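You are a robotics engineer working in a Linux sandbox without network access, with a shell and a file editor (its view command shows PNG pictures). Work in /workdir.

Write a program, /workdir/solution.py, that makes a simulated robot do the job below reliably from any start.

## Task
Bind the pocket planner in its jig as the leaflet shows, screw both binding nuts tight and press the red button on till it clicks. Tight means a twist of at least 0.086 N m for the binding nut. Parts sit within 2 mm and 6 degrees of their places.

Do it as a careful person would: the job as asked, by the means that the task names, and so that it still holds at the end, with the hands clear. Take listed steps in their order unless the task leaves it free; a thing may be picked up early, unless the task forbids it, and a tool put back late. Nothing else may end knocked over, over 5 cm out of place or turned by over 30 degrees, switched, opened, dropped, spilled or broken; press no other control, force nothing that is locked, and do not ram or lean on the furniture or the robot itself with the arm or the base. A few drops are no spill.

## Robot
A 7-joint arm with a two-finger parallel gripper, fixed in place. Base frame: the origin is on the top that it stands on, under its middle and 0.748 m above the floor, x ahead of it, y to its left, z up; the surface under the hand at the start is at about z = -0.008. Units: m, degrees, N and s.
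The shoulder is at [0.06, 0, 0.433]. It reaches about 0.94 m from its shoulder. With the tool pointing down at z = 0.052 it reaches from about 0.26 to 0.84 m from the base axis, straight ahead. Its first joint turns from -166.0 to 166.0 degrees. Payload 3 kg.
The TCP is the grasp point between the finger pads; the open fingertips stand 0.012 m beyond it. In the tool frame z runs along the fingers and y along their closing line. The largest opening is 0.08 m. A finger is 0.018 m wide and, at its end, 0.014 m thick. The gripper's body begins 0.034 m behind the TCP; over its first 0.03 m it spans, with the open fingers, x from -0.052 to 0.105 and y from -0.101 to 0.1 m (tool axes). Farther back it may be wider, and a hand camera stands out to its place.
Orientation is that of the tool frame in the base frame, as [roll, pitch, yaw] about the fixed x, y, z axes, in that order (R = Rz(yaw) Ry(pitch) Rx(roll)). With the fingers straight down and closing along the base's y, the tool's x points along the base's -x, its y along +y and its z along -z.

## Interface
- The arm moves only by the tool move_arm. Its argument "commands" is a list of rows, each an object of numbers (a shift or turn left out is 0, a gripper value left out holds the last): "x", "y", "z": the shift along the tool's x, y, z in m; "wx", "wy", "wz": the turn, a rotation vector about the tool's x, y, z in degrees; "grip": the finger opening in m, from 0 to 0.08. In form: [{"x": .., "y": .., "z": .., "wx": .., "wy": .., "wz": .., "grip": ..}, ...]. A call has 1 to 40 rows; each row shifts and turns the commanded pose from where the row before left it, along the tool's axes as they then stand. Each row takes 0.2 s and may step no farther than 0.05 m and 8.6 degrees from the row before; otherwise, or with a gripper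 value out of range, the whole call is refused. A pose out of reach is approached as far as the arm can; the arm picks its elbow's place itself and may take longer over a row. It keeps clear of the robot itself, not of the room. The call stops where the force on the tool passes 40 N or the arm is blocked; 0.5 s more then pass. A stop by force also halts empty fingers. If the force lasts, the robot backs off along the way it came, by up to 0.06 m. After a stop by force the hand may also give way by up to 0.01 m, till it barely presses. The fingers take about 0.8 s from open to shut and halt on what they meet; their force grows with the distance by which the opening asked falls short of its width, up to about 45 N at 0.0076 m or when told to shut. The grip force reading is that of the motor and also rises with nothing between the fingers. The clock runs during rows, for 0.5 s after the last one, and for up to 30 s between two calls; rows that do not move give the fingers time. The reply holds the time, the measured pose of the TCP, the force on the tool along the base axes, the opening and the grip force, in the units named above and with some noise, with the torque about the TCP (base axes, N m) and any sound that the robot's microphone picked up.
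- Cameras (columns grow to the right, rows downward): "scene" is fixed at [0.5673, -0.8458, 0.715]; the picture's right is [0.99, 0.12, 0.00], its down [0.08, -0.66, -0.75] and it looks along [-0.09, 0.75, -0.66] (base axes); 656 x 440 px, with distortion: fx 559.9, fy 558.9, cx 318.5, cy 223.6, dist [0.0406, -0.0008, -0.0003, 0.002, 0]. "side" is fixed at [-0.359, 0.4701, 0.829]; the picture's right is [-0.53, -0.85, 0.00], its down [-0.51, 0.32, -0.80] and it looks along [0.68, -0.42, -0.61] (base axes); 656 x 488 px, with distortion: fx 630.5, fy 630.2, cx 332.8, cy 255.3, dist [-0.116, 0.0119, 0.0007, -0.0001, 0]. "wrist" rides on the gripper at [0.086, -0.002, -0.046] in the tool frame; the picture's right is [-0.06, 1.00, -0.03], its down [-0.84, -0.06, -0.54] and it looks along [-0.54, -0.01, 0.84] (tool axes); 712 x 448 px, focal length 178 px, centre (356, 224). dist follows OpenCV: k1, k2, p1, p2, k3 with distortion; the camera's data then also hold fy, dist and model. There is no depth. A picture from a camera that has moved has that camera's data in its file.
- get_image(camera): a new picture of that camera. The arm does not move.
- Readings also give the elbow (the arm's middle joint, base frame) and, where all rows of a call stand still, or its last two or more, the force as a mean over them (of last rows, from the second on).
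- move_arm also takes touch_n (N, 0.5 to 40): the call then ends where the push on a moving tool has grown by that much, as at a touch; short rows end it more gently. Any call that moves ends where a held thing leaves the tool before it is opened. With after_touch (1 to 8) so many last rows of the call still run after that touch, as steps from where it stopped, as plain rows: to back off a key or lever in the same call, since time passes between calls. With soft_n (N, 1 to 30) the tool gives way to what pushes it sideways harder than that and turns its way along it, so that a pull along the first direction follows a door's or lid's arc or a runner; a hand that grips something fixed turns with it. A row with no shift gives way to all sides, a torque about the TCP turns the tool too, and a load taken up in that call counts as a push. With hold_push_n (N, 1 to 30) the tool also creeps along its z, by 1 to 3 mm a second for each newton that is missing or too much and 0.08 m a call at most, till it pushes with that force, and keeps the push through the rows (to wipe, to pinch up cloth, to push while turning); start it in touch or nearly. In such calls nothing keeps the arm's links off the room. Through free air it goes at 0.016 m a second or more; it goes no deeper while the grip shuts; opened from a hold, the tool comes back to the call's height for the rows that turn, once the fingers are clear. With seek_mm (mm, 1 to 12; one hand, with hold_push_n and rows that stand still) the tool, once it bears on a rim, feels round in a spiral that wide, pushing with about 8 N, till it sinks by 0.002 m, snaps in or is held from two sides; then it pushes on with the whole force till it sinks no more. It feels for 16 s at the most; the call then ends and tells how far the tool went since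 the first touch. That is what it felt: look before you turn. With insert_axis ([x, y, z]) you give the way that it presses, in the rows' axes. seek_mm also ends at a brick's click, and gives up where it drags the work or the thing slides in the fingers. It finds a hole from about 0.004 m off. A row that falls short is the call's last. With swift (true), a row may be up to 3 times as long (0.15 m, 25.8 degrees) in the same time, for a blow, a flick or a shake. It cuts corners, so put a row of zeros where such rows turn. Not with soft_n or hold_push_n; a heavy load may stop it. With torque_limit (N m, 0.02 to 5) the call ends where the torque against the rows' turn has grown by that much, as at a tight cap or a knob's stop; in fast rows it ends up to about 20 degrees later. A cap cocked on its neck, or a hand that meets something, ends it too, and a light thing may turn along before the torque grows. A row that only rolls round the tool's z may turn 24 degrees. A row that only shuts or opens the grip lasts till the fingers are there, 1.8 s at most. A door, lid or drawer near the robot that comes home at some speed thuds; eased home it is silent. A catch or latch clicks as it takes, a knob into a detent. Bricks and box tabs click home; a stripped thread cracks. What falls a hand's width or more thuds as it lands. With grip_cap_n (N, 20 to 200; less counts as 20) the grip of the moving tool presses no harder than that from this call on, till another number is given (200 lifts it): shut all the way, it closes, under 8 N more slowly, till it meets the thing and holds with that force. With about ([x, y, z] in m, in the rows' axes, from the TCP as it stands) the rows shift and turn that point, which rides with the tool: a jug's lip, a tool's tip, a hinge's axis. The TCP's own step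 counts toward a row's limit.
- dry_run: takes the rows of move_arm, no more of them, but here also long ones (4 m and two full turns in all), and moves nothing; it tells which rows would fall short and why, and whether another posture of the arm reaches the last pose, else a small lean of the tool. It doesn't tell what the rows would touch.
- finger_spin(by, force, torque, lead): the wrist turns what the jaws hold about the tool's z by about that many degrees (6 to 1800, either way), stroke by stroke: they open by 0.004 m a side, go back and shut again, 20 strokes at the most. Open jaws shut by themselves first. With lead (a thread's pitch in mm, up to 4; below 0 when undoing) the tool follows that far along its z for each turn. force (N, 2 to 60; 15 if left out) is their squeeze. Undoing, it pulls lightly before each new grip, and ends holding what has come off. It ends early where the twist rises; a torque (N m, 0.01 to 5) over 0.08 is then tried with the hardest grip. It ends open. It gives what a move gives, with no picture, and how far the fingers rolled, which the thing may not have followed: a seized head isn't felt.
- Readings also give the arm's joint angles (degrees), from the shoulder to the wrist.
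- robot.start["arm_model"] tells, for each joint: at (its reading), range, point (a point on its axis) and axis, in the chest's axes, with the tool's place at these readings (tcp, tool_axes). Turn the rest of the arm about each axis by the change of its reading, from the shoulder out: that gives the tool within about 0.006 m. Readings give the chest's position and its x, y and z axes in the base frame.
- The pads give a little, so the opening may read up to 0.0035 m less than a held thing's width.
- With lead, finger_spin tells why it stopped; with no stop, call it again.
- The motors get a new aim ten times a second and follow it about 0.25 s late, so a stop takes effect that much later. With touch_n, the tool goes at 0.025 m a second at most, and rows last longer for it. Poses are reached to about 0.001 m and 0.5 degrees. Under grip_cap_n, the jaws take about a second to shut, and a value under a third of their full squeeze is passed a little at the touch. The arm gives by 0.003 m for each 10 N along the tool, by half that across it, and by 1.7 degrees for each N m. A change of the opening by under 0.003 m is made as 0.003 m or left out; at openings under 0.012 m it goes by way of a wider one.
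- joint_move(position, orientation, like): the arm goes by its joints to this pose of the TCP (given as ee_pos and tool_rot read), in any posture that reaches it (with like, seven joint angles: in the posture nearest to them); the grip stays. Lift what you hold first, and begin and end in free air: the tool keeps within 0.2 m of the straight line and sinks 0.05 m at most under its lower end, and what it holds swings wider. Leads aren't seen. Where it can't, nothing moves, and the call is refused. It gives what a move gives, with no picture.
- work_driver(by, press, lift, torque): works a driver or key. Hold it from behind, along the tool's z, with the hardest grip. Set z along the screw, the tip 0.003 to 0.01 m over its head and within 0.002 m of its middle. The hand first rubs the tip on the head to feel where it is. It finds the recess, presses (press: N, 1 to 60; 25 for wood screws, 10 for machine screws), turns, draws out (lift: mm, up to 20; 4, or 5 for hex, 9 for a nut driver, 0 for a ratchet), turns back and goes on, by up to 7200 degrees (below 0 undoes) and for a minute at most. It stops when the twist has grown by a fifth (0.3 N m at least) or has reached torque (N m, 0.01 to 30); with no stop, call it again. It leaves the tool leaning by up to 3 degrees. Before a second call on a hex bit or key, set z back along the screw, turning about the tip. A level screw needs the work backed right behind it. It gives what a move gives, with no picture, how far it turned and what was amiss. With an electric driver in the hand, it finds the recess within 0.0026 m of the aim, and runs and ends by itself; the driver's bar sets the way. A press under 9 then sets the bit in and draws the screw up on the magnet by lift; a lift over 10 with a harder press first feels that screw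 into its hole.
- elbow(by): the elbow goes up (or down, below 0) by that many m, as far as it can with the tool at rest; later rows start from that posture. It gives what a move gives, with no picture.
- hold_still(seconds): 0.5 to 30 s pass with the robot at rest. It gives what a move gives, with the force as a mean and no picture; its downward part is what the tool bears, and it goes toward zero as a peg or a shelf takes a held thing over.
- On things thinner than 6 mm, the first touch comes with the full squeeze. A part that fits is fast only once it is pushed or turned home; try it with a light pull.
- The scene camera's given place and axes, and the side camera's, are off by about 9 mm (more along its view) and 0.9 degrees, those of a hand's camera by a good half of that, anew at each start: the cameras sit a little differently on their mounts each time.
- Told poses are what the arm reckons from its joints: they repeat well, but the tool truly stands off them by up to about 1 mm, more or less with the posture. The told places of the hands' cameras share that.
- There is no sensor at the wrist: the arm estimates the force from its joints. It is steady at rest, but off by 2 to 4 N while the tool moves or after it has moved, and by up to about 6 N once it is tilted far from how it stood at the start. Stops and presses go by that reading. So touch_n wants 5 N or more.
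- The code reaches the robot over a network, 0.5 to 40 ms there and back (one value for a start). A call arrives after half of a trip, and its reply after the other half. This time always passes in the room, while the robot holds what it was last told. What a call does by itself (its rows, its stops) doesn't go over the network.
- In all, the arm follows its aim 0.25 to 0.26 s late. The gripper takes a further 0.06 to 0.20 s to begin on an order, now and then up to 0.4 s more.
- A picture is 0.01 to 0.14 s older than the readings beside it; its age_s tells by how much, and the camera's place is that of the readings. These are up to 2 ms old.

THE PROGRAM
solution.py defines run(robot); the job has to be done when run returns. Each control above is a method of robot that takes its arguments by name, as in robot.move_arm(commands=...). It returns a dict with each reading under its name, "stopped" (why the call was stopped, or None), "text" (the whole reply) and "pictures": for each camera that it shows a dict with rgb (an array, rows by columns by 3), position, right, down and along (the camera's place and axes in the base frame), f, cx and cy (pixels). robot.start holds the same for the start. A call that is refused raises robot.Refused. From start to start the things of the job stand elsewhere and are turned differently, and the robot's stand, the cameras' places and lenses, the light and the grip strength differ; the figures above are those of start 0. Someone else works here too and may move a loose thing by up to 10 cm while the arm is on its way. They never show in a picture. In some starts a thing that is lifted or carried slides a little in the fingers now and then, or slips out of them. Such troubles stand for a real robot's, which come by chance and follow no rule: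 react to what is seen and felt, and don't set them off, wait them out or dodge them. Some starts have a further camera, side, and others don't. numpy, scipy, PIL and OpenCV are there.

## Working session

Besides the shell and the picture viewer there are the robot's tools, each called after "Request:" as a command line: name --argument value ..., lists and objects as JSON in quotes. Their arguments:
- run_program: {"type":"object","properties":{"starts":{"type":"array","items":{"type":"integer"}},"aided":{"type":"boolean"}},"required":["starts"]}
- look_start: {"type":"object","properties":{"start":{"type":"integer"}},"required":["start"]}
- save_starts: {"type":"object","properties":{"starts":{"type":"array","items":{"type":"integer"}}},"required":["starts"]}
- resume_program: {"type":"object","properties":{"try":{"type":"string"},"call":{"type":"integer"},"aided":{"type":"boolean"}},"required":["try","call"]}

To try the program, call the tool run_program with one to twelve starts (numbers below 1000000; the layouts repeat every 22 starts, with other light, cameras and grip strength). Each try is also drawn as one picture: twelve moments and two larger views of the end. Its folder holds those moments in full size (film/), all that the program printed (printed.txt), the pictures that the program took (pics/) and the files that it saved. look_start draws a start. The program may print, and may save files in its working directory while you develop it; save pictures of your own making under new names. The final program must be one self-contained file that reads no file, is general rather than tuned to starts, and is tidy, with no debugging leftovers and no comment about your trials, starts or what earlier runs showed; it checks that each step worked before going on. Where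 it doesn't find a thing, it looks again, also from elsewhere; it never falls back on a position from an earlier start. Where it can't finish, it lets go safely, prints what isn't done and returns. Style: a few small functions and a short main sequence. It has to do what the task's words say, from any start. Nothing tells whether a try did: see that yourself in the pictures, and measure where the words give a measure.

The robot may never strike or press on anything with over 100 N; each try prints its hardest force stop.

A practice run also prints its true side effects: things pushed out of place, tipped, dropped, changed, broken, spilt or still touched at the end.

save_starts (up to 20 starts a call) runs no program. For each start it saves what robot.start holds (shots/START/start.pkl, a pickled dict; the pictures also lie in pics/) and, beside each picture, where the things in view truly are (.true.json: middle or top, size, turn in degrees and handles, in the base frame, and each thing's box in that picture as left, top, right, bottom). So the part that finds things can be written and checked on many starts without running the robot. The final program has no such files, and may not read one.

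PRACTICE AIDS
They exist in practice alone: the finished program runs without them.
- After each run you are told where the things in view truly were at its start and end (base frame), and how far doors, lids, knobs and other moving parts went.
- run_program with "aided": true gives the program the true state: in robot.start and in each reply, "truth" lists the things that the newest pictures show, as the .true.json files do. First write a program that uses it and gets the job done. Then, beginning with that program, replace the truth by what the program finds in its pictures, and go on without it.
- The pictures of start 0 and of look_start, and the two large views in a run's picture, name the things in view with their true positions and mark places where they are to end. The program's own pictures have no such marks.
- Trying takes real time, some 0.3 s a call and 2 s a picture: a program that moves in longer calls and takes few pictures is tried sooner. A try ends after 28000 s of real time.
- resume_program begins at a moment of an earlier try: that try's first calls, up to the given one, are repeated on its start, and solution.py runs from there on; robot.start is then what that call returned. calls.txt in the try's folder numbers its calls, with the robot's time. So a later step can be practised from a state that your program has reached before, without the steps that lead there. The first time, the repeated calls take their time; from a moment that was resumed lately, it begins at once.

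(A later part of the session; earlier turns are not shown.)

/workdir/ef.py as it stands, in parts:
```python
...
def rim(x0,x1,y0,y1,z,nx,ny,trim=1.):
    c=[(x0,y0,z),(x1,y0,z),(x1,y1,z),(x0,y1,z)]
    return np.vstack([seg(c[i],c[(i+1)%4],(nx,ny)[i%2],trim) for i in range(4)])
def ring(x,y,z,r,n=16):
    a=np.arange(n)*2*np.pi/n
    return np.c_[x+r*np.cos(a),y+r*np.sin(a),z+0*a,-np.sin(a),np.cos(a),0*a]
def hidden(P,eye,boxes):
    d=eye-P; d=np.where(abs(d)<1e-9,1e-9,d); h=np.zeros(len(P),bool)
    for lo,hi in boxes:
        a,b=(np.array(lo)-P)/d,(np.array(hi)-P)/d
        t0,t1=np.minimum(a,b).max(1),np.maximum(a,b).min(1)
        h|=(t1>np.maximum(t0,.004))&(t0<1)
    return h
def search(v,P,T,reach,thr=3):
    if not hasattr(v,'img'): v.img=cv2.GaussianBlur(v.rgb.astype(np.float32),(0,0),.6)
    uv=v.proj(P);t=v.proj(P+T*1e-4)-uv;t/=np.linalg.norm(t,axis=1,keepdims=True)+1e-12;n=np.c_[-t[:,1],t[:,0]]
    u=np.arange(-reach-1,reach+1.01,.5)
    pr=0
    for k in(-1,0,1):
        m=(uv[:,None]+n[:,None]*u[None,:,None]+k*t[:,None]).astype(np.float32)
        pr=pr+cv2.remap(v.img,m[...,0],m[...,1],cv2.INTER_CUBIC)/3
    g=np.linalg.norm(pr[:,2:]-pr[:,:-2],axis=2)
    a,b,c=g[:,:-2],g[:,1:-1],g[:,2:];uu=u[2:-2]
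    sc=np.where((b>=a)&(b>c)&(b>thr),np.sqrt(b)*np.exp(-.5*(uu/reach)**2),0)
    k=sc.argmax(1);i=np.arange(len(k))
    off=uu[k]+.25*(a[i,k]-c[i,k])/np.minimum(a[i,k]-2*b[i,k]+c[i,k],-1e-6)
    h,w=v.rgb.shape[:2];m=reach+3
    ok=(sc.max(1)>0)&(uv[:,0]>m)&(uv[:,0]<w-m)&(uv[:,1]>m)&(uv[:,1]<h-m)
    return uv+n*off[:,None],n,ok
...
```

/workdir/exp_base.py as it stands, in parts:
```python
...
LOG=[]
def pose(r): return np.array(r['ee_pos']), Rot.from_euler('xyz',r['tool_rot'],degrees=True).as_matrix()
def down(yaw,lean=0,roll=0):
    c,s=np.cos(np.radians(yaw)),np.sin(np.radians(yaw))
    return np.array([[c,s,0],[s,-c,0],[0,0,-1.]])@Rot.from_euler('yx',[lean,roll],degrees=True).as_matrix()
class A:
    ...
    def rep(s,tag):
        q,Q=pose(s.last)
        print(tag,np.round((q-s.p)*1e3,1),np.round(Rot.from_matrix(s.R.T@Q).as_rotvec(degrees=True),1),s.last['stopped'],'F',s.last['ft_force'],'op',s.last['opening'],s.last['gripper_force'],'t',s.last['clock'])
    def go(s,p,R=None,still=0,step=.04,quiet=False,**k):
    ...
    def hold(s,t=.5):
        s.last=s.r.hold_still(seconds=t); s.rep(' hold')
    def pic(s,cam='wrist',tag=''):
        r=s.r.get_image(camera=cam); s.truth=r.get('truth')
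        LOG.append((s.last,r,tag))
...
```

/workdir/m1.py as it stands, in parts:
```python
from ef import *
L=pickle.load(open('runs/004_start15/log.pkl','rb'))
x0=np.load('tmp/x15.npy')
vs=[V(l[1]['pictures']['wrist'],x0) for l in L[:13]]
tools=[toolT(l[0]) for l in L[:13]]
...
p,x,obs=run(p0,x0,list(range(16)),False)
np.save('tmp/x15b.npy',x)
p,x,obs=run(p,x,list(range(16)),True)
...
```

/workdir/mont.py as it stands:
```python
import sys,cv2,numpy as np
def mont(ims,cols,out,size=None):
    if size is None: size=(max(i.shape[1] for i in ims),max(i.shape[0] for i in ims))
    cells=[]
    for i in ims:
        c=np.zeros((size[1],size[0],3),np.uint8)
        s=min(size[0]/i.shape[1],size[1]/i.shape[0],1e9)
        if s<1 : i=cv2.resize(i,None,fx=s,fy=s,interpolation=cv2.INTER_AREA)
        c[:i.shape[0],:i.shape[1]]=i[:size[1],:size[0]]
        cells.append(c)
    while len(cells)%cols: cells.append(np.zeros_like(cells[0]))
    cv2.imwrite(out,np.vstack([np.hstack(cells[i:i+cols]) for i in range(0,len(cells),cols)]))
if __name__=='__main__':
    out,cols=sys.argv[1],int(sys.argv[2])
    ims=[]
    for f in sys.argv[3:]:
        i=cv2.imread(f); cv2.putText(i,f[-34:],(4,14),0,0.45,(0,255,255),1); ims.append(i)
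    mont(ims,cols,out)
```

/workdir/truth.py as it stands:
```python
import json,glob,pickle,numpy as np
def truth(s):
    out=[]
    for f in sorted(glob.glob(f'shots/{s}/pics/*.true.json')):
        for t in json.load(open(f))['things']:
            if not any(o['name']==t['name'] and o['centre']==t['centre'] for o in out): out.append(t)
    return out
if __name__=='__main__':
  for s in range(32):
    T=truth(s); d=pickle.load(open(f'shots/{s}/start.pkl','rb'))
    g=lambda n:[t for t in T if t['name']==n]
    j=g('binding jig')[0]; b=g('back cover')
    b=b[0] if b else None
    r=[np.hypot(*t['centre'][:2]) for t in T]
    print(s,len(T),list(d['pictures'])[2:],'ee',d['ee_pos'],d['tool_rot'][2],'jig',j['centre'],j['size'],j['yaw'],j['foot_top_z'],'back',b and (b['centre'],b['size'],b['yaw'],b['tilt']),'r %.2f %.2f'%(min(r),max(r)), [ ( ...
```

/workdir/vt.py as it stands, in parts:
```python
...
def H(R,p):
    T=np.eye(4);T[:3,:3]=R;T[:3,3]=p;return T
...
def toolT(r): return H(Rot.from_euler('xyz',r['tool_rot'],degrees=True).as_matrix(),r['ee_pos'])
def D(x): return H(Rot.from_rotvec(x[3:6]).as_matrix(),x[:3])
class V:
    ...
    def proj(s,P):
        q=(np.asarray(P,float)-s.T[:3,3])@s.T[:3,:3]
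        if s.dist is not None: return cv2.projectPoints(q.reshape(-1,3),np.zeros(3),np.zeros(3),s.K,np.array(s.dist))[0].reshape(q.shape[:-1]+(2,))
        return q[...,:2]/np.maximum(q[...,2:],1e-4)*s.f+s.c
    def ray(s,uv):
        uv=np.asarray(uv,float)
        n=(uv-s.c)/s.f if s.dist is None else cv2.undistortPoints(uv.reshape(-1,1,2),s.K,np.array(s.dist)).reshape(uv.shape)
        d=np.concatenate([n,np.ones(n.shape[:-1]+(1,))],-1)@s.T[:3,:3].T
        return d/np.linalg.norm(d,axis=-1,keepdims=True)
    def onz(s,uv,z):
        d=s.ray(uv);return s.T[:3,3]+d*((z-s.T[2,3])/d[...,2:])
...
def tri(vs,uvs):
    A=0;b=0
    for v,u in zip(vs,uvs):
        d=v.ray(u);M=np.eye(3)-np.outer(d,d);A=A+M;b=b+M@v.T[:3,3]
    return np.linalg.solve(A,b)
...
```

View /workdir/tmp/a.png

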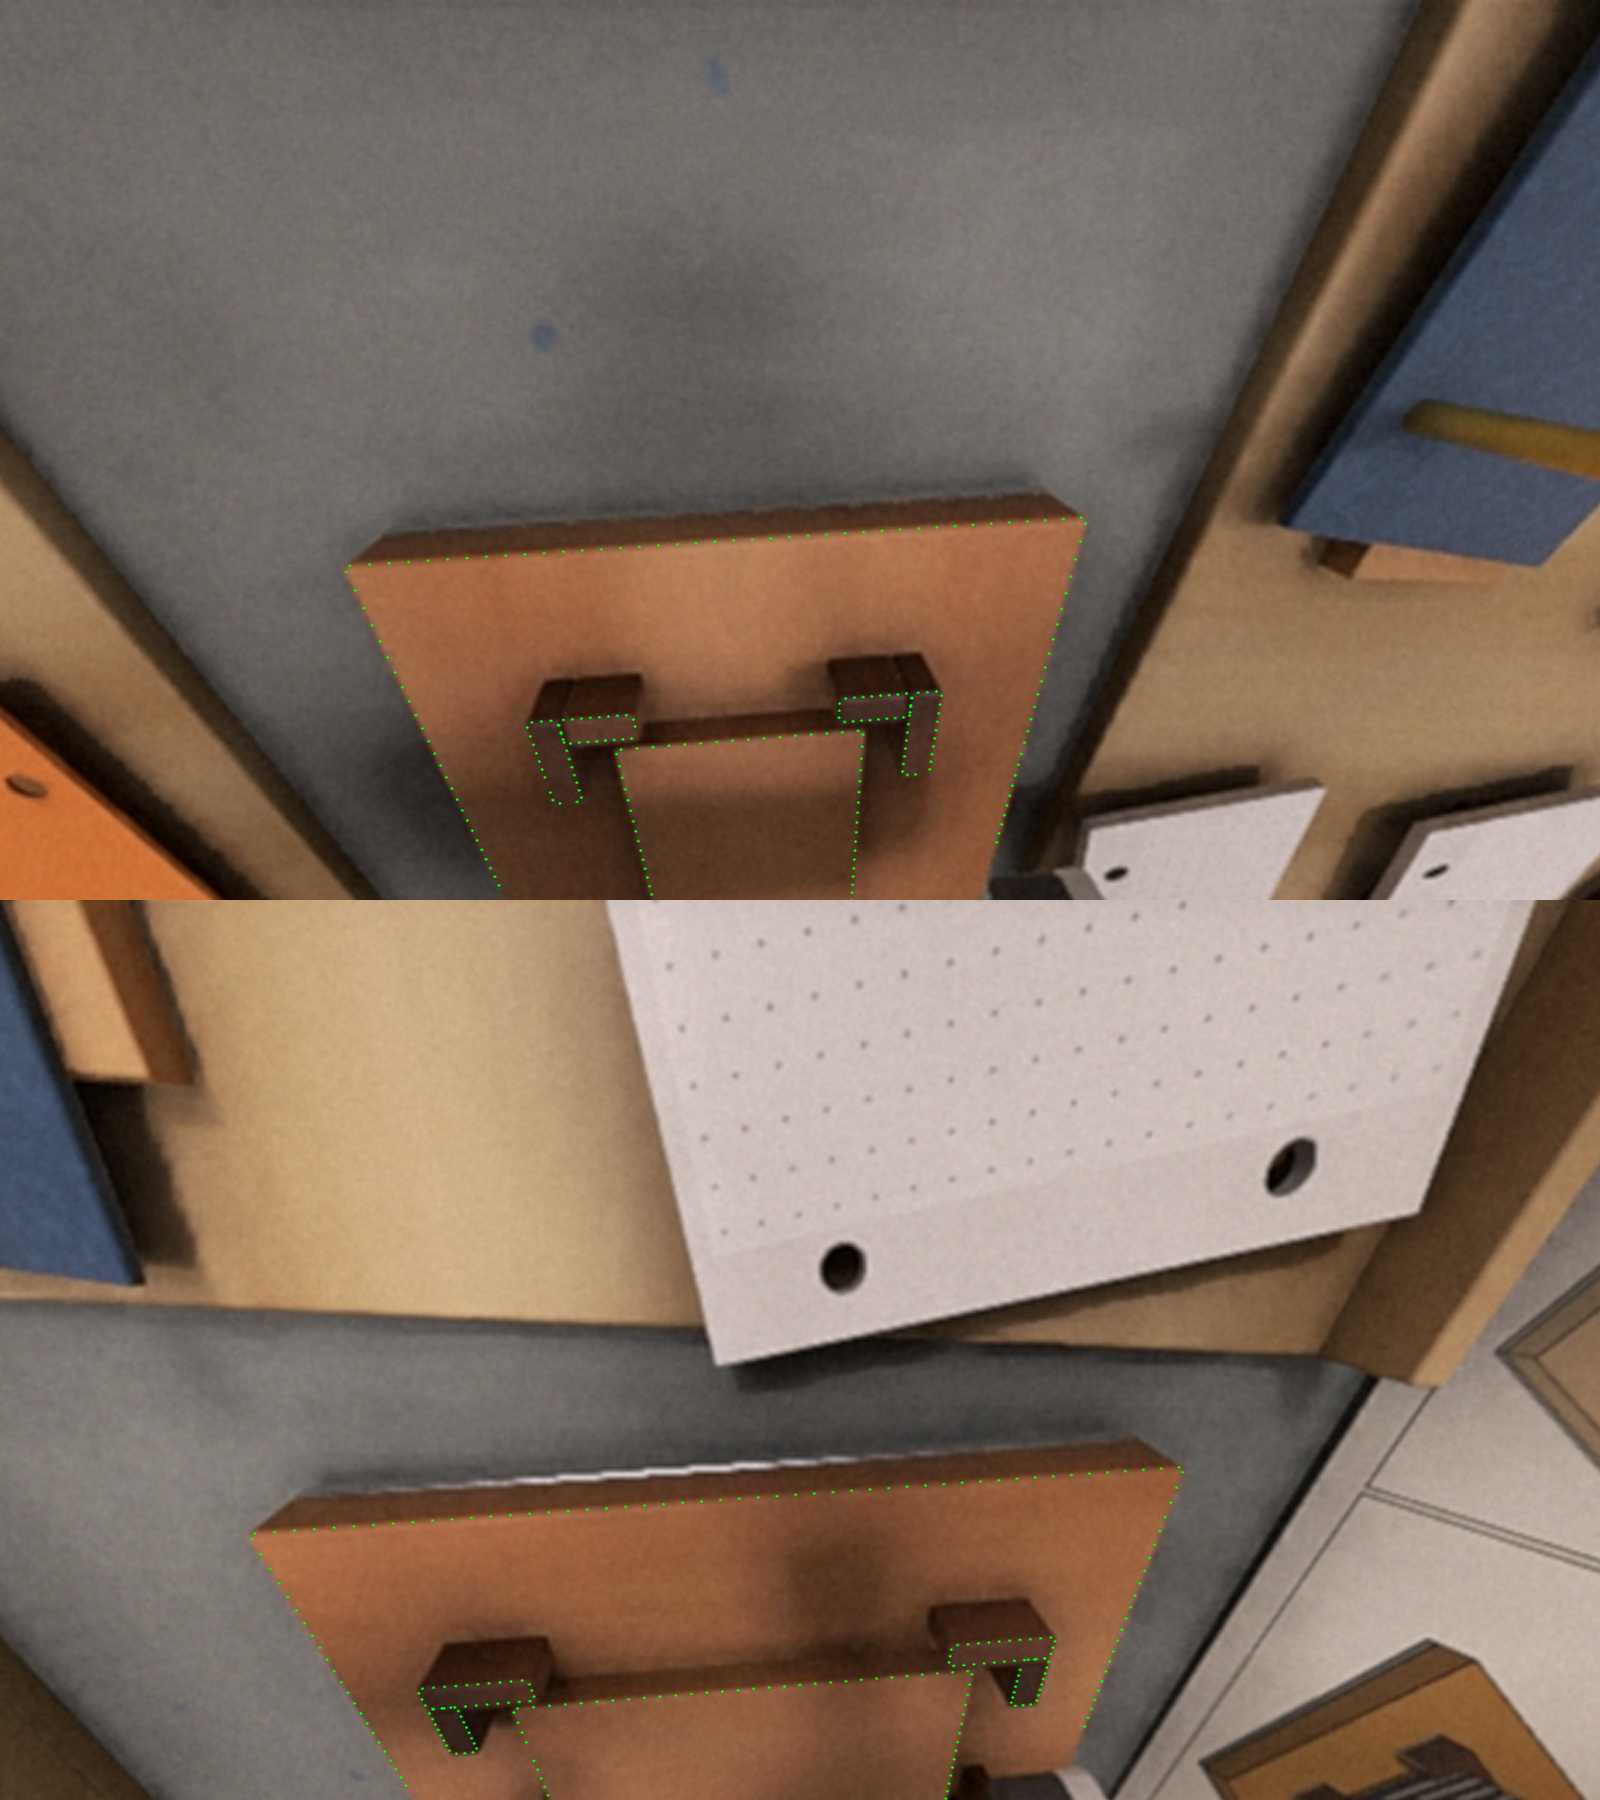

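```bash
cd /workdir && cat > m2.py <<'E'
from ef import *
import sys
L=pickle.load(open('runs/004_start15/log.pkl','rb'))
idx=list(range(14))+[19,23,24]
x0=np.load('tmp/x15b.npy')
vs=[V(L[i][1]['pictures']['wrist'],x0) for i in idx]
tools=[toolT(L[i][0]) for i in idx]
s0=1.046
S=[([475,79,20.5],147,4),([408,155,20.5],150,4),([650.5,-150.6,18],-36,1.6),([713.6,-204.2,18],-23,1.6),([548.4,-274.1,18],120,1.6),([296,49,19.5],134,3),([349,-36,19.5],126,3)]
names='s w hx hy hr bias f cx cy tp tc'.split()
g0=np.array([s0,28,19,30,3.2,0,0,0,0,4,3.])
def world(g,q,i,eye):
    T=H(Rot.from_euler('xyz',q[3:],degrees=True).as_matrix(),q[:3]/1e3);k=g[0]/1e3
    th={4:g[9],3:g[10]}.get(S[i][2],1.6)
    top=rim(-g[1],g[1],-50,50,0,14,25,2);bot=top-[0,0,th,0,0,0]
    E=np.vstack([top,bot,ring(-g[2],g[3],0,g[4])*[1,1,1,-1,-1,1],ring(-g[2],-g[3],0,g[4])*[1,1,1,-1,-1,1]])
    return E,E[:,:3]*k@T[:3,:3].T+T[:3,3],T,k,len(top)
def run(g,Q,x,dv,free,perview):
  for reach in(3,2,1.5):
    obs=[]
    for j,(v,tl) in enumerate(zip(vs,tools)):
      v.T=v.T0@D(x)@D(dv[j])
      for i in range(len(S)):
        if idx[j]>20 and i==0: continue
        E,P,T,k,N=world(g,Q[i],i,None);eye=(v.T[:3,3]-T[:3,3])@T[:3,:3]/k
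        if np.linalg.norm(eye)>260 or eye[2]/np.linalg.norm(eye)<.45: continue
        q,n,ok=search(v,P,E[:,3:]@T[:3,:3].T,reach)
        out=np.c_[E[:N,4],-E[:N,3]];facing=((eye-E[:N,:3])[:,:2]*out).sum(1)>0
        wd=abs(((v.proj(P[:N])-v.proj(P[N:2*N]))*n[:N]).sum(1))
        ok[:N]&=~facing|(wd>3)|(wd<.4);ok[N:2*N]&=facing&(wd>3)
        if i==6: ok[2*N:]=False
        loc=lambda a:(a-tl[:3,3])@tl[:3,:3]*1e3
        ok&=~hidden(loc(P),loc(v.T[:3,3]),[((-12,31,-60),(12,70,14)),((-12,-70,-60),(12,-31,14))])
        if ok.sum()>20: obs.append((j,i,q[ok],n[ok],ok))
    def un(z):
        gg=g.copy();gg[free]=z[6:6+len(free)];o=6+len(free)
        return z[:6]/1e3,gg,z[o:o+Q.size].reshape(-1,6),(z[o+Q.size:].reshape(-1,6)/1e3 if perview else dv)
    def res(z):
        xx,gg,QQ,e=un(z)
        for v,ee in zip(vs,e): v.T=v.T0@D(xx)@D(ee);v.f=v.p['f']+gg[6];v.c=np.array([355.5,223.5])+gg[7:9]
        Ps=[world(gg,QQ[i],i,None)[1] for i in range(len(S))]
        return np.concatenate([((vs[j].proj(Ps[i][ok])-q)*n).sum(1)+gg[5] for j,i,q,n,ok in obs]+[np.repeat((e*1e3*[1,1,1,.3,.3,.3]).ravel()*.2,4)])
    r=least_squares(res,np.r_[x*1e3,g[free],Q.ravel(),dv.ravel()*1e3 if perview else []],loss='cauchy',f_scale=.3,max_nfev=8,x_scale='jac')
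    x,g,Q,dv=un(r.x)
  print(x[:3]*1e3,np.degrees(x[3:]),np.median(abs(r.fun)),len(r.fun));print({a:round(float(b),3) for a,b in zip(names,g)})
  if perview: print(np.round(Q,2));print(np.round(np.c_[dv[:,:3]*1e3,np.degrees(dv[:,3:])],2))
  return g,Q,x,dv
Q=np.array([np.r_[a,0,0,b] for a,b,c in S],float)
o=run(g0,Q,x0,np.zeros((len(vs),6)),[0,1,2,3,4,5,9,10],False)
o=run(*o,list(range(11)),False)
o=run(*o,list(range(11)),True)
pickle.dump((o,idx),open('tmp/m2.pkl','wb'))
E
time python3 m2.py
```

```text
[2.2211 0.1081 1.4713] [ 0.2459 -0.5216  0.1039] 0.13667396485390132 2957
{'s': 1.04, 'w': 27.8, 'hx': 18.927, 'hy': 30.138, 'hr': 3.305, 'bias': 0.424, 'f': 0.0, 'cx': 0.0, 'cy': 0.0, 'tp': 3.875, 'tc': 2.816}
[2.1458 0.6051 1.4755] [ 0.2684 -0.5365  0.1279] 0.12203964366489259 2934
{'s': 1.039, 'w': 27.805, 'hx': 18.935, 'hy': 30.152, 'hr': 3.316, 'bias': 0.449, 'f': -0.547, 'cx': -0.201, 'cy': 0.49, 'tp': 3.857, 'tc': 2.836}
[ 2.3094 -0.0735  1.9039] [ 0.217  -0.4921  0.1285] 0.08469009494998009 2915
{'s': 1.037, 'w': 27.84, 'hx': 18.959, 'hy': 30.149, 'hr': 3.337, 'bias': 0.48, 'f': -0.432, 'cx': 0.18, 'cy': -0.012, 'tp': 3.865, 'tc': 2.834}
[[ 475.33   78.44   20.24   -0.01    0.02  146.61]
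 [ 408.02  154.73   20.16   -0.02    0.19  149.9 ]
 [ 649.76 -150.74   17.66    0.01    0.03  -35.73]
 [ 712.1  -204.58   15.4    -1.4     7.38  -24.29]
 [ 548.98 -274.17   17.06    0.15    0.94  119.28]
 [ 297.45   48.57   19.76    0.31    0.42  134.62]
 [ 348.36  -36.59   18.63   -0.05    0.34  126.46]]
[[-0.15  0.15  0.06  0.02  0.02  0.  ]
 [ 0.05 -0.03  0.06 -0.04  0.02 -0.01]
 [ 0.32 -0.06 -0.02 -0.07 -0.1   0.01]
 [-0.29  0.12  0.   -0.02  0.04 -0.03]
 [-0.11 -0.41 -0.06 -0.05  0.04 -0.05]
 [ 0.32 -0.47  0.11 -0.13 -0.04  0.02]
 [ 0.1   0.1   0.15  0.04 -0.15  0.05]
 [ 0.01 -0.01  0.28  0.04 -0.01  0.04]
 [-0.2   0.13  0.02  0.06 -0.02 -0.  ]
 [ 0.1  -0.04 -0.01  0.01 -0.01 -0.01]
 [ 0.    0.39 -0.21  0.07  0.01  0.09]
 [ 0.    0.    0.   -0.    0.   -0.  ]
 [ 0.07 -0.21 -0.26 -0.03  0.01 -0.  ]
 [-0.09 -0.31  0.13 -0.01  0.01  0.  ]
 [-0.14  0.21  0.06 -0.    0.01 -0.02]
 [-0.04  0.08 -0.1   0.05  0.06 -0.03]
 [ 0.04  0.31 -0.19  0.04  0.07 -0.04]]
real	0m11.294s
user	0m17.639s
sys	0m0.184s
```

```bash
cd /workdir && for gm in 1.6 2.2; do sed -e "s/cv2.GaussianBlur(v.rgb.astype(np.float32),(0,0),.6)/cv2.GaussianBlur(255*(v.rgb.astype(np.float32)\/255)**$gm,(0,0),.6)/; s/thr=3/thr=1.2/" ef.py > ef2.py; sed 's/from ef import/from ef2 import/' m2.py > m2b.py; python3 m2b.py | sed -n '1,2p;5,13p'; done
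```

```text
[2.2646 0.1101 1.4931] [ 0.2491 -0.5337  0.1256] 0.13041665189882254 2924
{'s': 1.04, 'w': 27.794, 'hx': 18.96, 'hy': 30.144, 'hr': 3.359, 'bias': 0.329, 'f': 0.0, 'cx': 0.0, 'cy': 0.0, 'tp': 3.829, 'tc': 2.911}
[2.2748 0.0291 1.6682] [ 0.2088 -0.4909  0.1381] 0.08480822207391894 2954
{'s': 1.038, 'w': 27.875, 'hx': 18.994, 'hy': 30.117, 'hr': 3.356, 'bias': 0.314, 'f': -0.061, 'cx': 0.099, 'cy': 0.1, 'tp': 3.83, 'tc': 2.882}
[[ 475.33   78.55   20.15    0.02    0.07  146.63]
 [ 407.94  154.94   20.07    0.01    0.14  149.88]
 [ 649.8  -150.77   17.59   -0.02    0.1   -35.75]
 [ 714.61 -204.41   20.7    -1.61    8.91  -24.89]
 [ 548.9  -274.21   17.01    0.12    0.71  119.35]
 [ 296.88   48.89   19.57    0.3     0.38  134.54]
 [ 348.66  -36.48   18.83   -0.13    0.36  126.41]]
[2.274  0.11   1.4849] [ 0.248  -0.5372  0.128 ] 0.11951041647890359 2931
{'s': 1.04, 'w': 27.8, 'hx': 18.962, 'hy': 30.123, 'hr': 3.366, 'bias': 0.212, 'f': 0.0, 'cx': 0.0, 'cy': 0.0, 'tp': 3.815, 'tc': 2.953}
[2.3264 0.0864 1.6946] [ 0.2192 -0.4942  0.1438] 0.08047532216770828 2943
{'s': 1.039, 'w': 27.889, 'hx': 19.011, 'hy': 30.126, 'hr': 3.377, 'bias': 0.209, 'f': -0.256, 'cx': 0.162, 'cy': 0.05, 'tp': 3.81, 'tc': 2.953}
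[[ 475.34   78.59   20.26    0.02    0.09  146.62]
 [ 407.95  155.02   20.18    0.02    0.13  149.88]
 [ 649.82 -150.77   17.65   -0.02    0.1   -35.76]
 [ 715.53 -205.49   18.43   -1.88    4.75  -23.2 ]
 [ 548.88 -274.25   17.01    0.06    0.61  119.37]
 [ 296.83   49.     19.71    0.26    0.34  134.47]
 [ 348.75  -36.42   19.11   -0.13    0.32  126.39]]
```

```bash
cd /workdir && cat > m3.py <<'E'
from vt import *
def sv(s,c='scene'): return V(pickle.load(open(f'shots/{s}/start.pkl','rb'))['pictures'][c])
for s,pts in((2,[(465,248),(641,241),(590,119),(441,128)]),(7,[(65,147),(205,183),(255,82)]),(11,[(397,143),(479,231),(609,185)]),(10,[(205,160),(67,225),(155,105)])):
    print(s,np.round(sv(s).onz(pts,.1)[:,:2],3).tolist())
# leaflet corners, start 0: TL TR BR BL
a,b=sv(0),sv(0,'side')
for u,w in(((385.6,26),(113,195)),((588,106),(209,103)),((492,271),(274,225)),((329,166),(223,343))):
    print(tri([a,b],[u,w]))
print('desk back edge',a.onz([(555,227),(655,284)],-.008))
from mont import mont
ims=[]
for s,box in((13,(0,0,200,230)),(1,(0,140,200,370)),(5,(200,0,400,160)),(15,(220,0,420,160)),(5,(0,60,240,260)),(8,(0,100,300,350))):
    im=sv(s).rgb[box[1]:box[3],box[0]:box[2],::-1];k=500/im.shape[1];ims.append(cv2.resize(im,None,fx=k,fy=k,interpolation=cv2.INTER_CUBIC))
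mont(ims,3,'tmp/a.png')
E
python3 m3.py
```

```text
2 [[0.14, 0.195], [-0.217, 0.199], [-0.228, -0.157], [0.128, -0.15]]
7 [[-0.193, -0.122], [0.174, -0.116], [0.141, 0.237]]
11 [[0.128, -0.144], [0.131, 0.202], [-0.221, 0.211]]
10 [[0.161, 0.226], [0.136, -0.098], [-0.116, 0.255]]
[0.5793 0.3082 0.2685]
[0.9031 0.0098 0.2561]
[ 0.8027 -0.0814 -0.0476]
[ 0.4705  0.1977 -0.028 ]
desk back edge [[ 0.9244  0.0147 -0.008 ]
 [ 1.0624 -0.1175 -0.008 ]]
```

View /workdir/tmp/a.png

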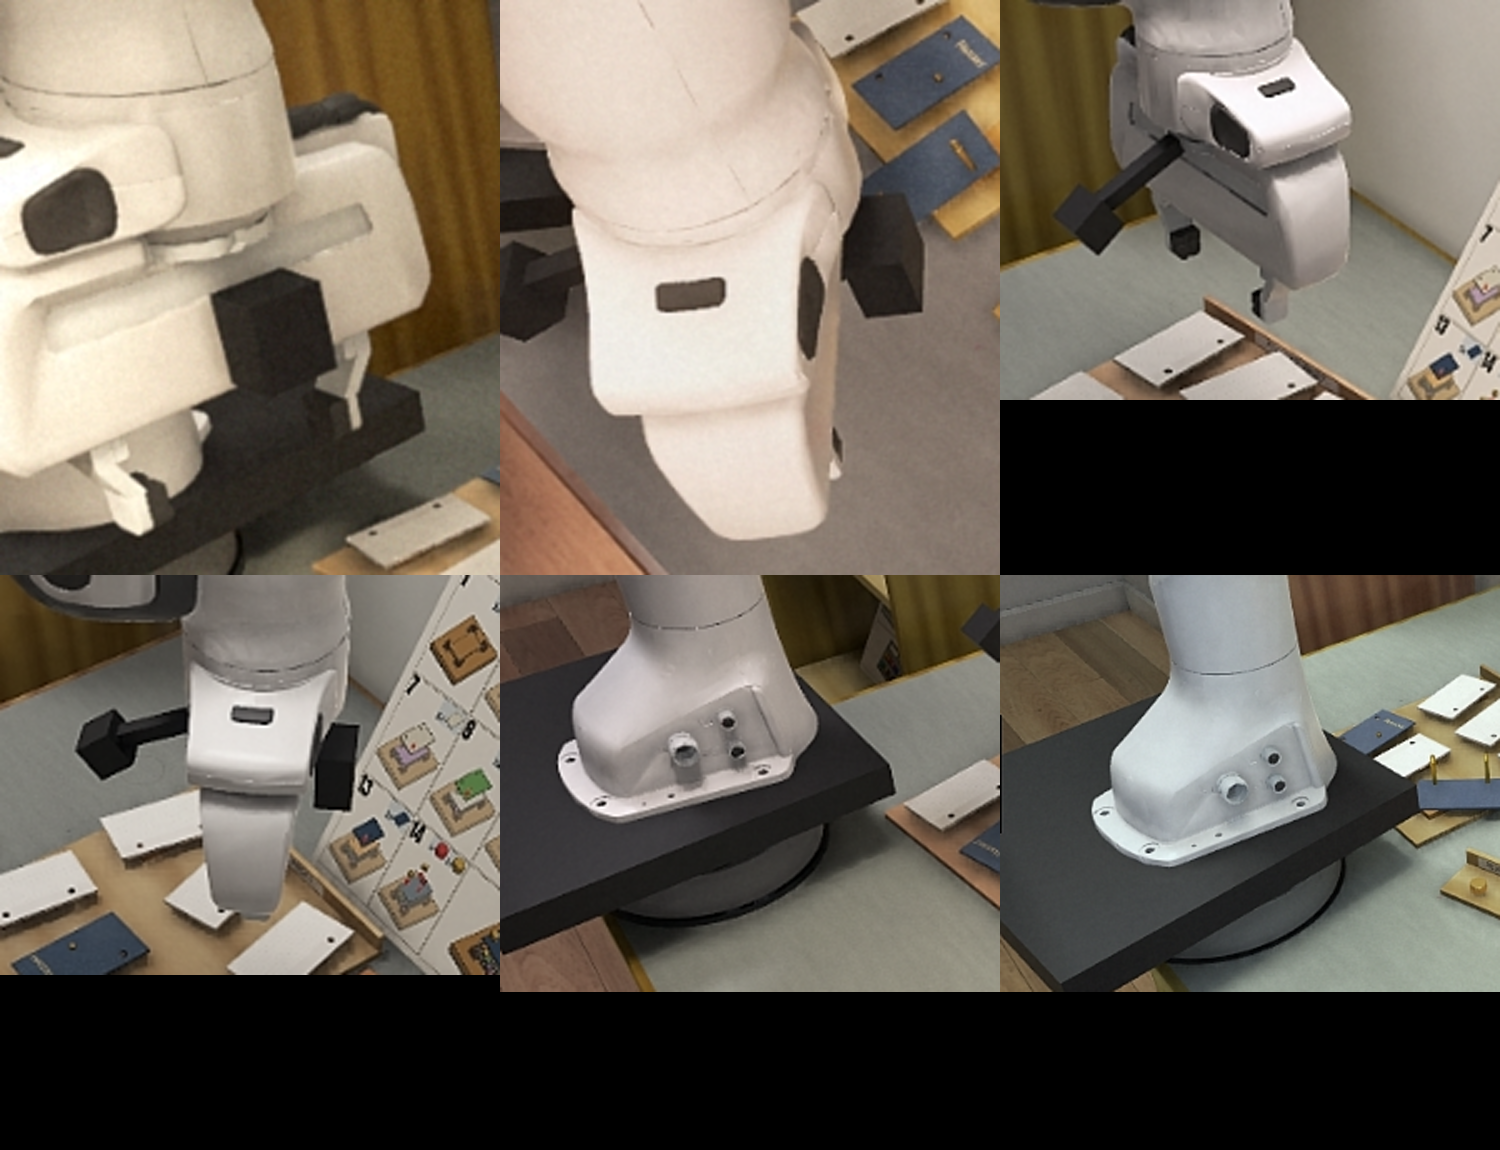

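```bash
cd /workdir && cat > d1.py <<'E'
from vt import *
from truth import truth
import time
def patches(v):
    rgb=cv2.GaussianBlur(v.rgb.astype(np.float32),(0,0),.8)
    lg=np.log(rgb+25); lum=lg.mean(2,keepdims=True)
    out=[]
    for w,ths in((1,(.025,.04,.065,.1)),(.25,(.015,.025,.04))):
        f=lg-lum+w*lum*.6
        g=np.sqrt((cv2.Sobel(f,-1,1,0)**2+cv2.Sobel(f,-1,0,1)**2).sum(2))/8
        for t in ths:
            n,lab,st,_=cv2.connectedComponentsWithStats(cv2.morphologyEx((g<t).astype(np.uint8),cv2.MORPH_OPEN,np.ones((3,3))),connectivity=4)
            for i in np.nonzero(st[:,4]>60)[0][1:]:
                x,y,w_,h,_=st[i]
                if x==0 or y==0 or x+w_==lab.shape[1] or y+h==lab.shape[0]: continue
                m=(lab[y:y+h,x:x+w_]==i)
                c=cv2.findContours(cv2.dilate(np.pad(m.astype(np.uint8),2),cv2.getStructuringElement(cv2.MORPH_ELLIPSE,(5,5))),cv2.RETR_EXTERNAL,cv2.CHAIN_APPROX_SIMPLE)[0][0][:,0]+[x-2,y-2]
                out.append((c,np.median(v.rgb[y:y+h,x:x+w_][m],0),(w,t)))
    return out
def rects(v,z,W,L,ps):
    o=[]
    for c,col,t in ps:
        if v.ray(c)[:,2].max()>-.25: continue
        P=(v.onz(c,z)[:,:2]*1e3).astype(np.float32)
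        (x,y),(a,b),ang=cv2.minAreaRect(P)
        if a>b: a,b,ang=b,a,ang+90
        if .78<a/W<1.25 and .78<b/L<1.25 and cv2.contourArea(cv2.convexHull(P))>.84*a*b: o.append((x/1e3,y/1e3,ang,a,b,col,t))
    return o
if __name__=='__main__':
  cols={};from collections import Counter;C=Counter()
  for s in range(32):
    d=pickle.load(open(f'shots/{s}/start.pkl','rb'));T=truth(s);line=''
    for cam in('wrist','scene'):
        v=V(d['pictures'][cam]);t0=time.time();ps=patches(v)
        R=rects(v,.014,56,102,ps);J=rects(v,.016,120,160,ps)
        hit=0;used=set()
        for t in T:
            if t['size'][1]<.05 or 'jig' in t['name']: continue
            m=[i for i,r in enumerate(R) if np.hypot(r[0]-t['centre'][0],r[1]-t['centre'][1])<(.025 if cam=='wrist' else .04)]
            used|=set(m);hit+=bool(m)
            for i in m: C[R[i][6]]+=1
            if m and cam=='wrist': cols.setdefault(t['name'],[]).append(R[m[0]][5])
        j=[t for t in T if 'jig' in t['name']][0]['centre']
        jm=[r for r in J if np.hypot(r[0]-j[0],r[1]-j[1])<.04]
        if cam=='wrist':
            for i,r in enumerate(R):
                if i not in used: cols.setdefault('other',[]).append(r[5])
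        line+=f' {cam} sheets {hit:2d} extra {len(R)-len(used):2d} jig {len(jm)}/{len(J)} |'
    print(s,line,end='\n' if s%2 else '')
  print(C)
  for k,c in cols.items():
    h=cv2.cvtColor((np.array(c)[None]/255).astype(np.float32),cv2.COLOR_RGB2HSV)[0]
    hh=(h[:,0]-5)%360+5
    print(k,len(c),np.percentile(hh,[0,10,50,90,100]).round(),np.percentile(h[:,1],[0,10,50,90,100]).round(2),np.percentile(h[:,2],[0,50,100]).round(2))
E
time python3 d1.py
```

```text
0  wrist sheets  8 extra  0 jig 5/5 | scene sheets 12 extra  2 jig 0/1 |1  wrist sheets 10 extra  2 jig 4/4 | scene sheets 12 extra  7 jig 5/5 |
2  wrist sheets  0 extra  5 jig 0/0 | scene sheets 12 extra  7 jig 2/2 |3  wrist sheets  5 extra 12 jig 0/0 | scene sheets 11 extra  4 jig 4/4 |
4  wrist sheets  8 extra  4 jig 4/4 | scene sheets 10 extra  3 jig 2/2 |5  wrist sheets 11 extra  0 jig 5/5 | scene sheets 11 extra  1 jig 3/3 |
6  wrist sheets  0 extra  0 jig 0/0 | scene sheets 10 extra  4 jig 0/0 |7  wrist sheets  7 extra  3 jig 4/4 | scene sheets 12 extra  7 jig 3/4 |
8  wrist sheets  4 extra  4 jig 0/0 | scene sheets 11 extra  1 jig 0/0 |9  wrist sheets  6 extra 11 jig 0/0 | scene sheets 12 extra  3 jig 3/3 |
10  wrist sheets  9 extra  7 jig 1/1 | scene sheets 12 extra  6 jig 1/1 |11  wrist sheets  9 extra  0 jig 5/6 | scene sheets 11 extra  6 jig 0/3 |
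12  wrist sheets  8 extra  2 jig 6/7 | scene sheets  8 extra  4 jig 3/3 |13  wrist sheets  7 extra  7 jig 3/3 | scene sheets 10 extra  1 jig 0/0 |
14  wrist sheets  9 extra  5 jig 2/2 | scene sheets 11 extra  7 jig 3/3 |15  wrist sheets  8 extra  1 jig 5/5 | scene sheets 10 extra  2 jig 3/7 |
16  wrist sheets  8 extra 16 jig 4/4 | scene sheets  8 extra  2 jig 0/0 |17  wrist sheets 10 extra  4 jig 4/5 | scene sheets 12 extra  4 jig 3/3 |
18  wrist sheets  8 extra 10 jig 3/3 | scene sheets 12 extra 13 jig 6/7 |19  wrist sheets 10 extra  5 jig 4/4 | scene sheets 11 extra  7 jig 2/2 |
20  wrist sheets  0 extra  3 jig 0/0 | scene sheets 10 extra  5 jig 0/0 |21  wrist sheets 11 extra  7 jig 3/3 | scene sheets 12 extra  9 jig 2/2 |
22  wrist sheets  7 extra  4 jig 5/5 | scene sheets  7 extra 14 jig 0/1 |23  wrist sheets  8 extra  3 jig 5/5 | scene sheets  9 extra  1 jig 6/7 |
24  wrist sheets  8 extra  4 jig 4/4 | scene sheets  9 extra  5 jig 2/2 |25  wrist sheets  6 extra  3 jig 6/6 | scene sheets 11 extra  5 jig 5/6 |
26  wrist sheets  6 extra 26 jig 2/2 | scene sheets 12 extra  1 jig 0/0 |27  wrist sheets  3 extra  2 jig 0/0 | scene sheets  6 extra 50 jig 1/4 |
28  wrist sheets  2 extra  1 jig 0/0 | scene sheets  9 extra  6 jig 0/0 |29  wrist sheets 11 extra  3 jig 3/3 | scene sheets 11 extra  3 jig 3/3 |
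30  wrist sheets 12 extra  4 jig 0/0 | scene sheets  9 extra 10 jig 0/1 |31  wrist sheets  6 extra 17 jig 2/2 | scene sheets 11 extra  8 jig 5/5 |
Counter({(0.25, 0.025): 496, (1, 0.065): 464, (0.25, 0.04): 459, (1, 0.04): 456, (0.25, 0.015): 394, (1, 0.025): 362, (1, 0.1): 267})
page block 89 [  7.  19.  46. 284. 360.] [0.   0.02 0.08 0.16 0.22] [0.65 0.93 1.  ]
pink divider 24 [320. 343. 353. 362. 365.] [0.18 0.28 0.35 0.46 0.47] [0.64 0.83 1.  ]
purple divider 20 [258. 273. 292. 313. 324.] [0.2  0.25 0.32 0.36 0.4 ] [0.53 0.7  0.92]
green divider 22 [ 80.  82.  95. 105. 120.] [0.3  0.32 0.4  0.47 0.49] [0.44 0.68 0.89]
yellow divider 22 [39. 41. 48. 55. 64.] [0.39 0.5  0.63 0.73 0.8 ] [0.67 0.83 1.  ]
orange divider 18 [21. 25. 29. 36. 42.] [0.51 0.58 0.67 0.74 0.83] [0.7  0.85 1.  ]
back cover 17 [184. 196. 211. 218. 222.] [0.08 0.19 0.28 0.31 0.41] [0.22 0.4  0.56]
front cover 13 [165. 198. 210. 223. 231.] [0.02 0.08 0.26 0.34 0.41] [0.26 0.41 0.63]
other 175 [ 15.  25.  36. 296. 360.] [0.04 0.14 0.46 0.6  0.69] [0.15 0.79 1.  ]
real	0m5.382s
user	0m5.474s
sys	0m0.519s
```

```bash
cd /workdir && cat exp_base.py > solution.py; cat >> solution.py <<'E'
def rows(a,pts):
    out=[];p=a.p;yaw=0
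    for q,y in pts:
        d=a.R.T@(q-p);out.append(dict(x=d[0],y=d[1],z=d[2],wz=y-yaw));p=q;yaw=y
    a.last=a.r.move_arm(commands=out);a.p=p
def run(robot):
    a=A(robot)
    a.go([*a.p[:2],.42],quiet=True)
    az0=np.degrees(np.arctan2(a.p[1],a.p[0]-.06))
    for az in np.sign(az0)*np.array([28,-28]):
        u=np.radians(az); a.go([.06+.33*np.cos(u),.33*np.sin(u),.42],down(az+180,25),still=2); a.pic(tag='over')
    j=a.g('binding jig'); c=np.array(j['centre']); y0=j['yaw']-90
    if np.dot(down(y0)[:,0],np.array(a.g('cover button')['centre'])-c)<0: y0+=180
    R0=down(y0); x,y=R0[:,0],R0[:,1]
    sg=np.sign(np.dot(y,c))
    a.go(c+[0,0,.36]+.03*x,down(y0,20))
    for side in(-.1,.2,0):
        a.go(c+[0,0,.2]+.05*x+sg*side*y,down(y0,25),still=2); a.pic(tag='mid'); print(a.last['joint angles'])
    a.go(c+[0,0,.09],down(y0),still=2)
    q=list(a.last['joint angles']);print(q)
    for q7 in(100,10,-80,-170):
        R=down(y0-(q7-q[6]))
        a.last=robot.joint_move(position=list(a.p),orientation=list(Rot.from_matrix(R).as_euler('xyz',degrees=True)),like=q[:6]+[q7]);a.R=R;a.rep('jm');print(a.last['joint angles'])
        a.hold();print(a.last['joint angles']);a.pic(tag='spin')
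    R=down(y0);a.last=robot.joint_move(position=list(a.p),orientation=list(Rot.from_matrix(R).as_euler('xyz',degrees=True)),like=q);a.R=R
    c=np.array(a.g('binding jig')['centre'])
    a.go(c+[0,0,.06]-.07*x,R,still=2);a.pic(tag='jig')
    for k in range(3):
        a.go(c+[0,0,.07]-.07*x,down(y0+5),quiet=True)
        t=c+[0,0,.06]; a.go(t,R,still=2)
        if k==0: rows(a,[(t+.003*.72**i*(-1)**i*np.array([1,1,1.]),1.5*.72**i*(-1)**i) for i in range(8)]+[(t,0)]);a.rep('  zigzag')
        if k==1: rows(a,[(t+.002*(1-i/18)*np.array([np.cos(i*np.pi/2),np.sin(i*np.pi/2),0]),(1-i/18)*np.sin(i*np.pi/2)) for i in range(16)]+[(t,0)]);a.rep('  spiral')
        if k==2:
            for i in range(5):
                a.go(a.p+(t-pose(a.last)[0]),quiet=True);print('   integ',np.round((pose(a.last)[0]-t)*1e3,1))
        for i in range(3):
            a.go(a.p-[0,0,.002],quiet=True);print('   down',np.round((pose(a.last)[0]-t)*1e3,1))
    for n in('cover button','back cover'):
        p=np.array(a.g(n)['centre']);p[2]=.01
        yaw=np.degrees(np.arctan2(p[1],p[0]-.06))+180;R=down(yaw)
        a.go([*a.p[:2],.12],quiet=True)
        a.go(p+[0,0,.1]-.07*R[:,0],R,still=2);a.pic(tag=n)
    a.pic('scene')
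    pickle.dump(LOG,open('log.pkl','wb'))
E
```

```text
(no output)
```

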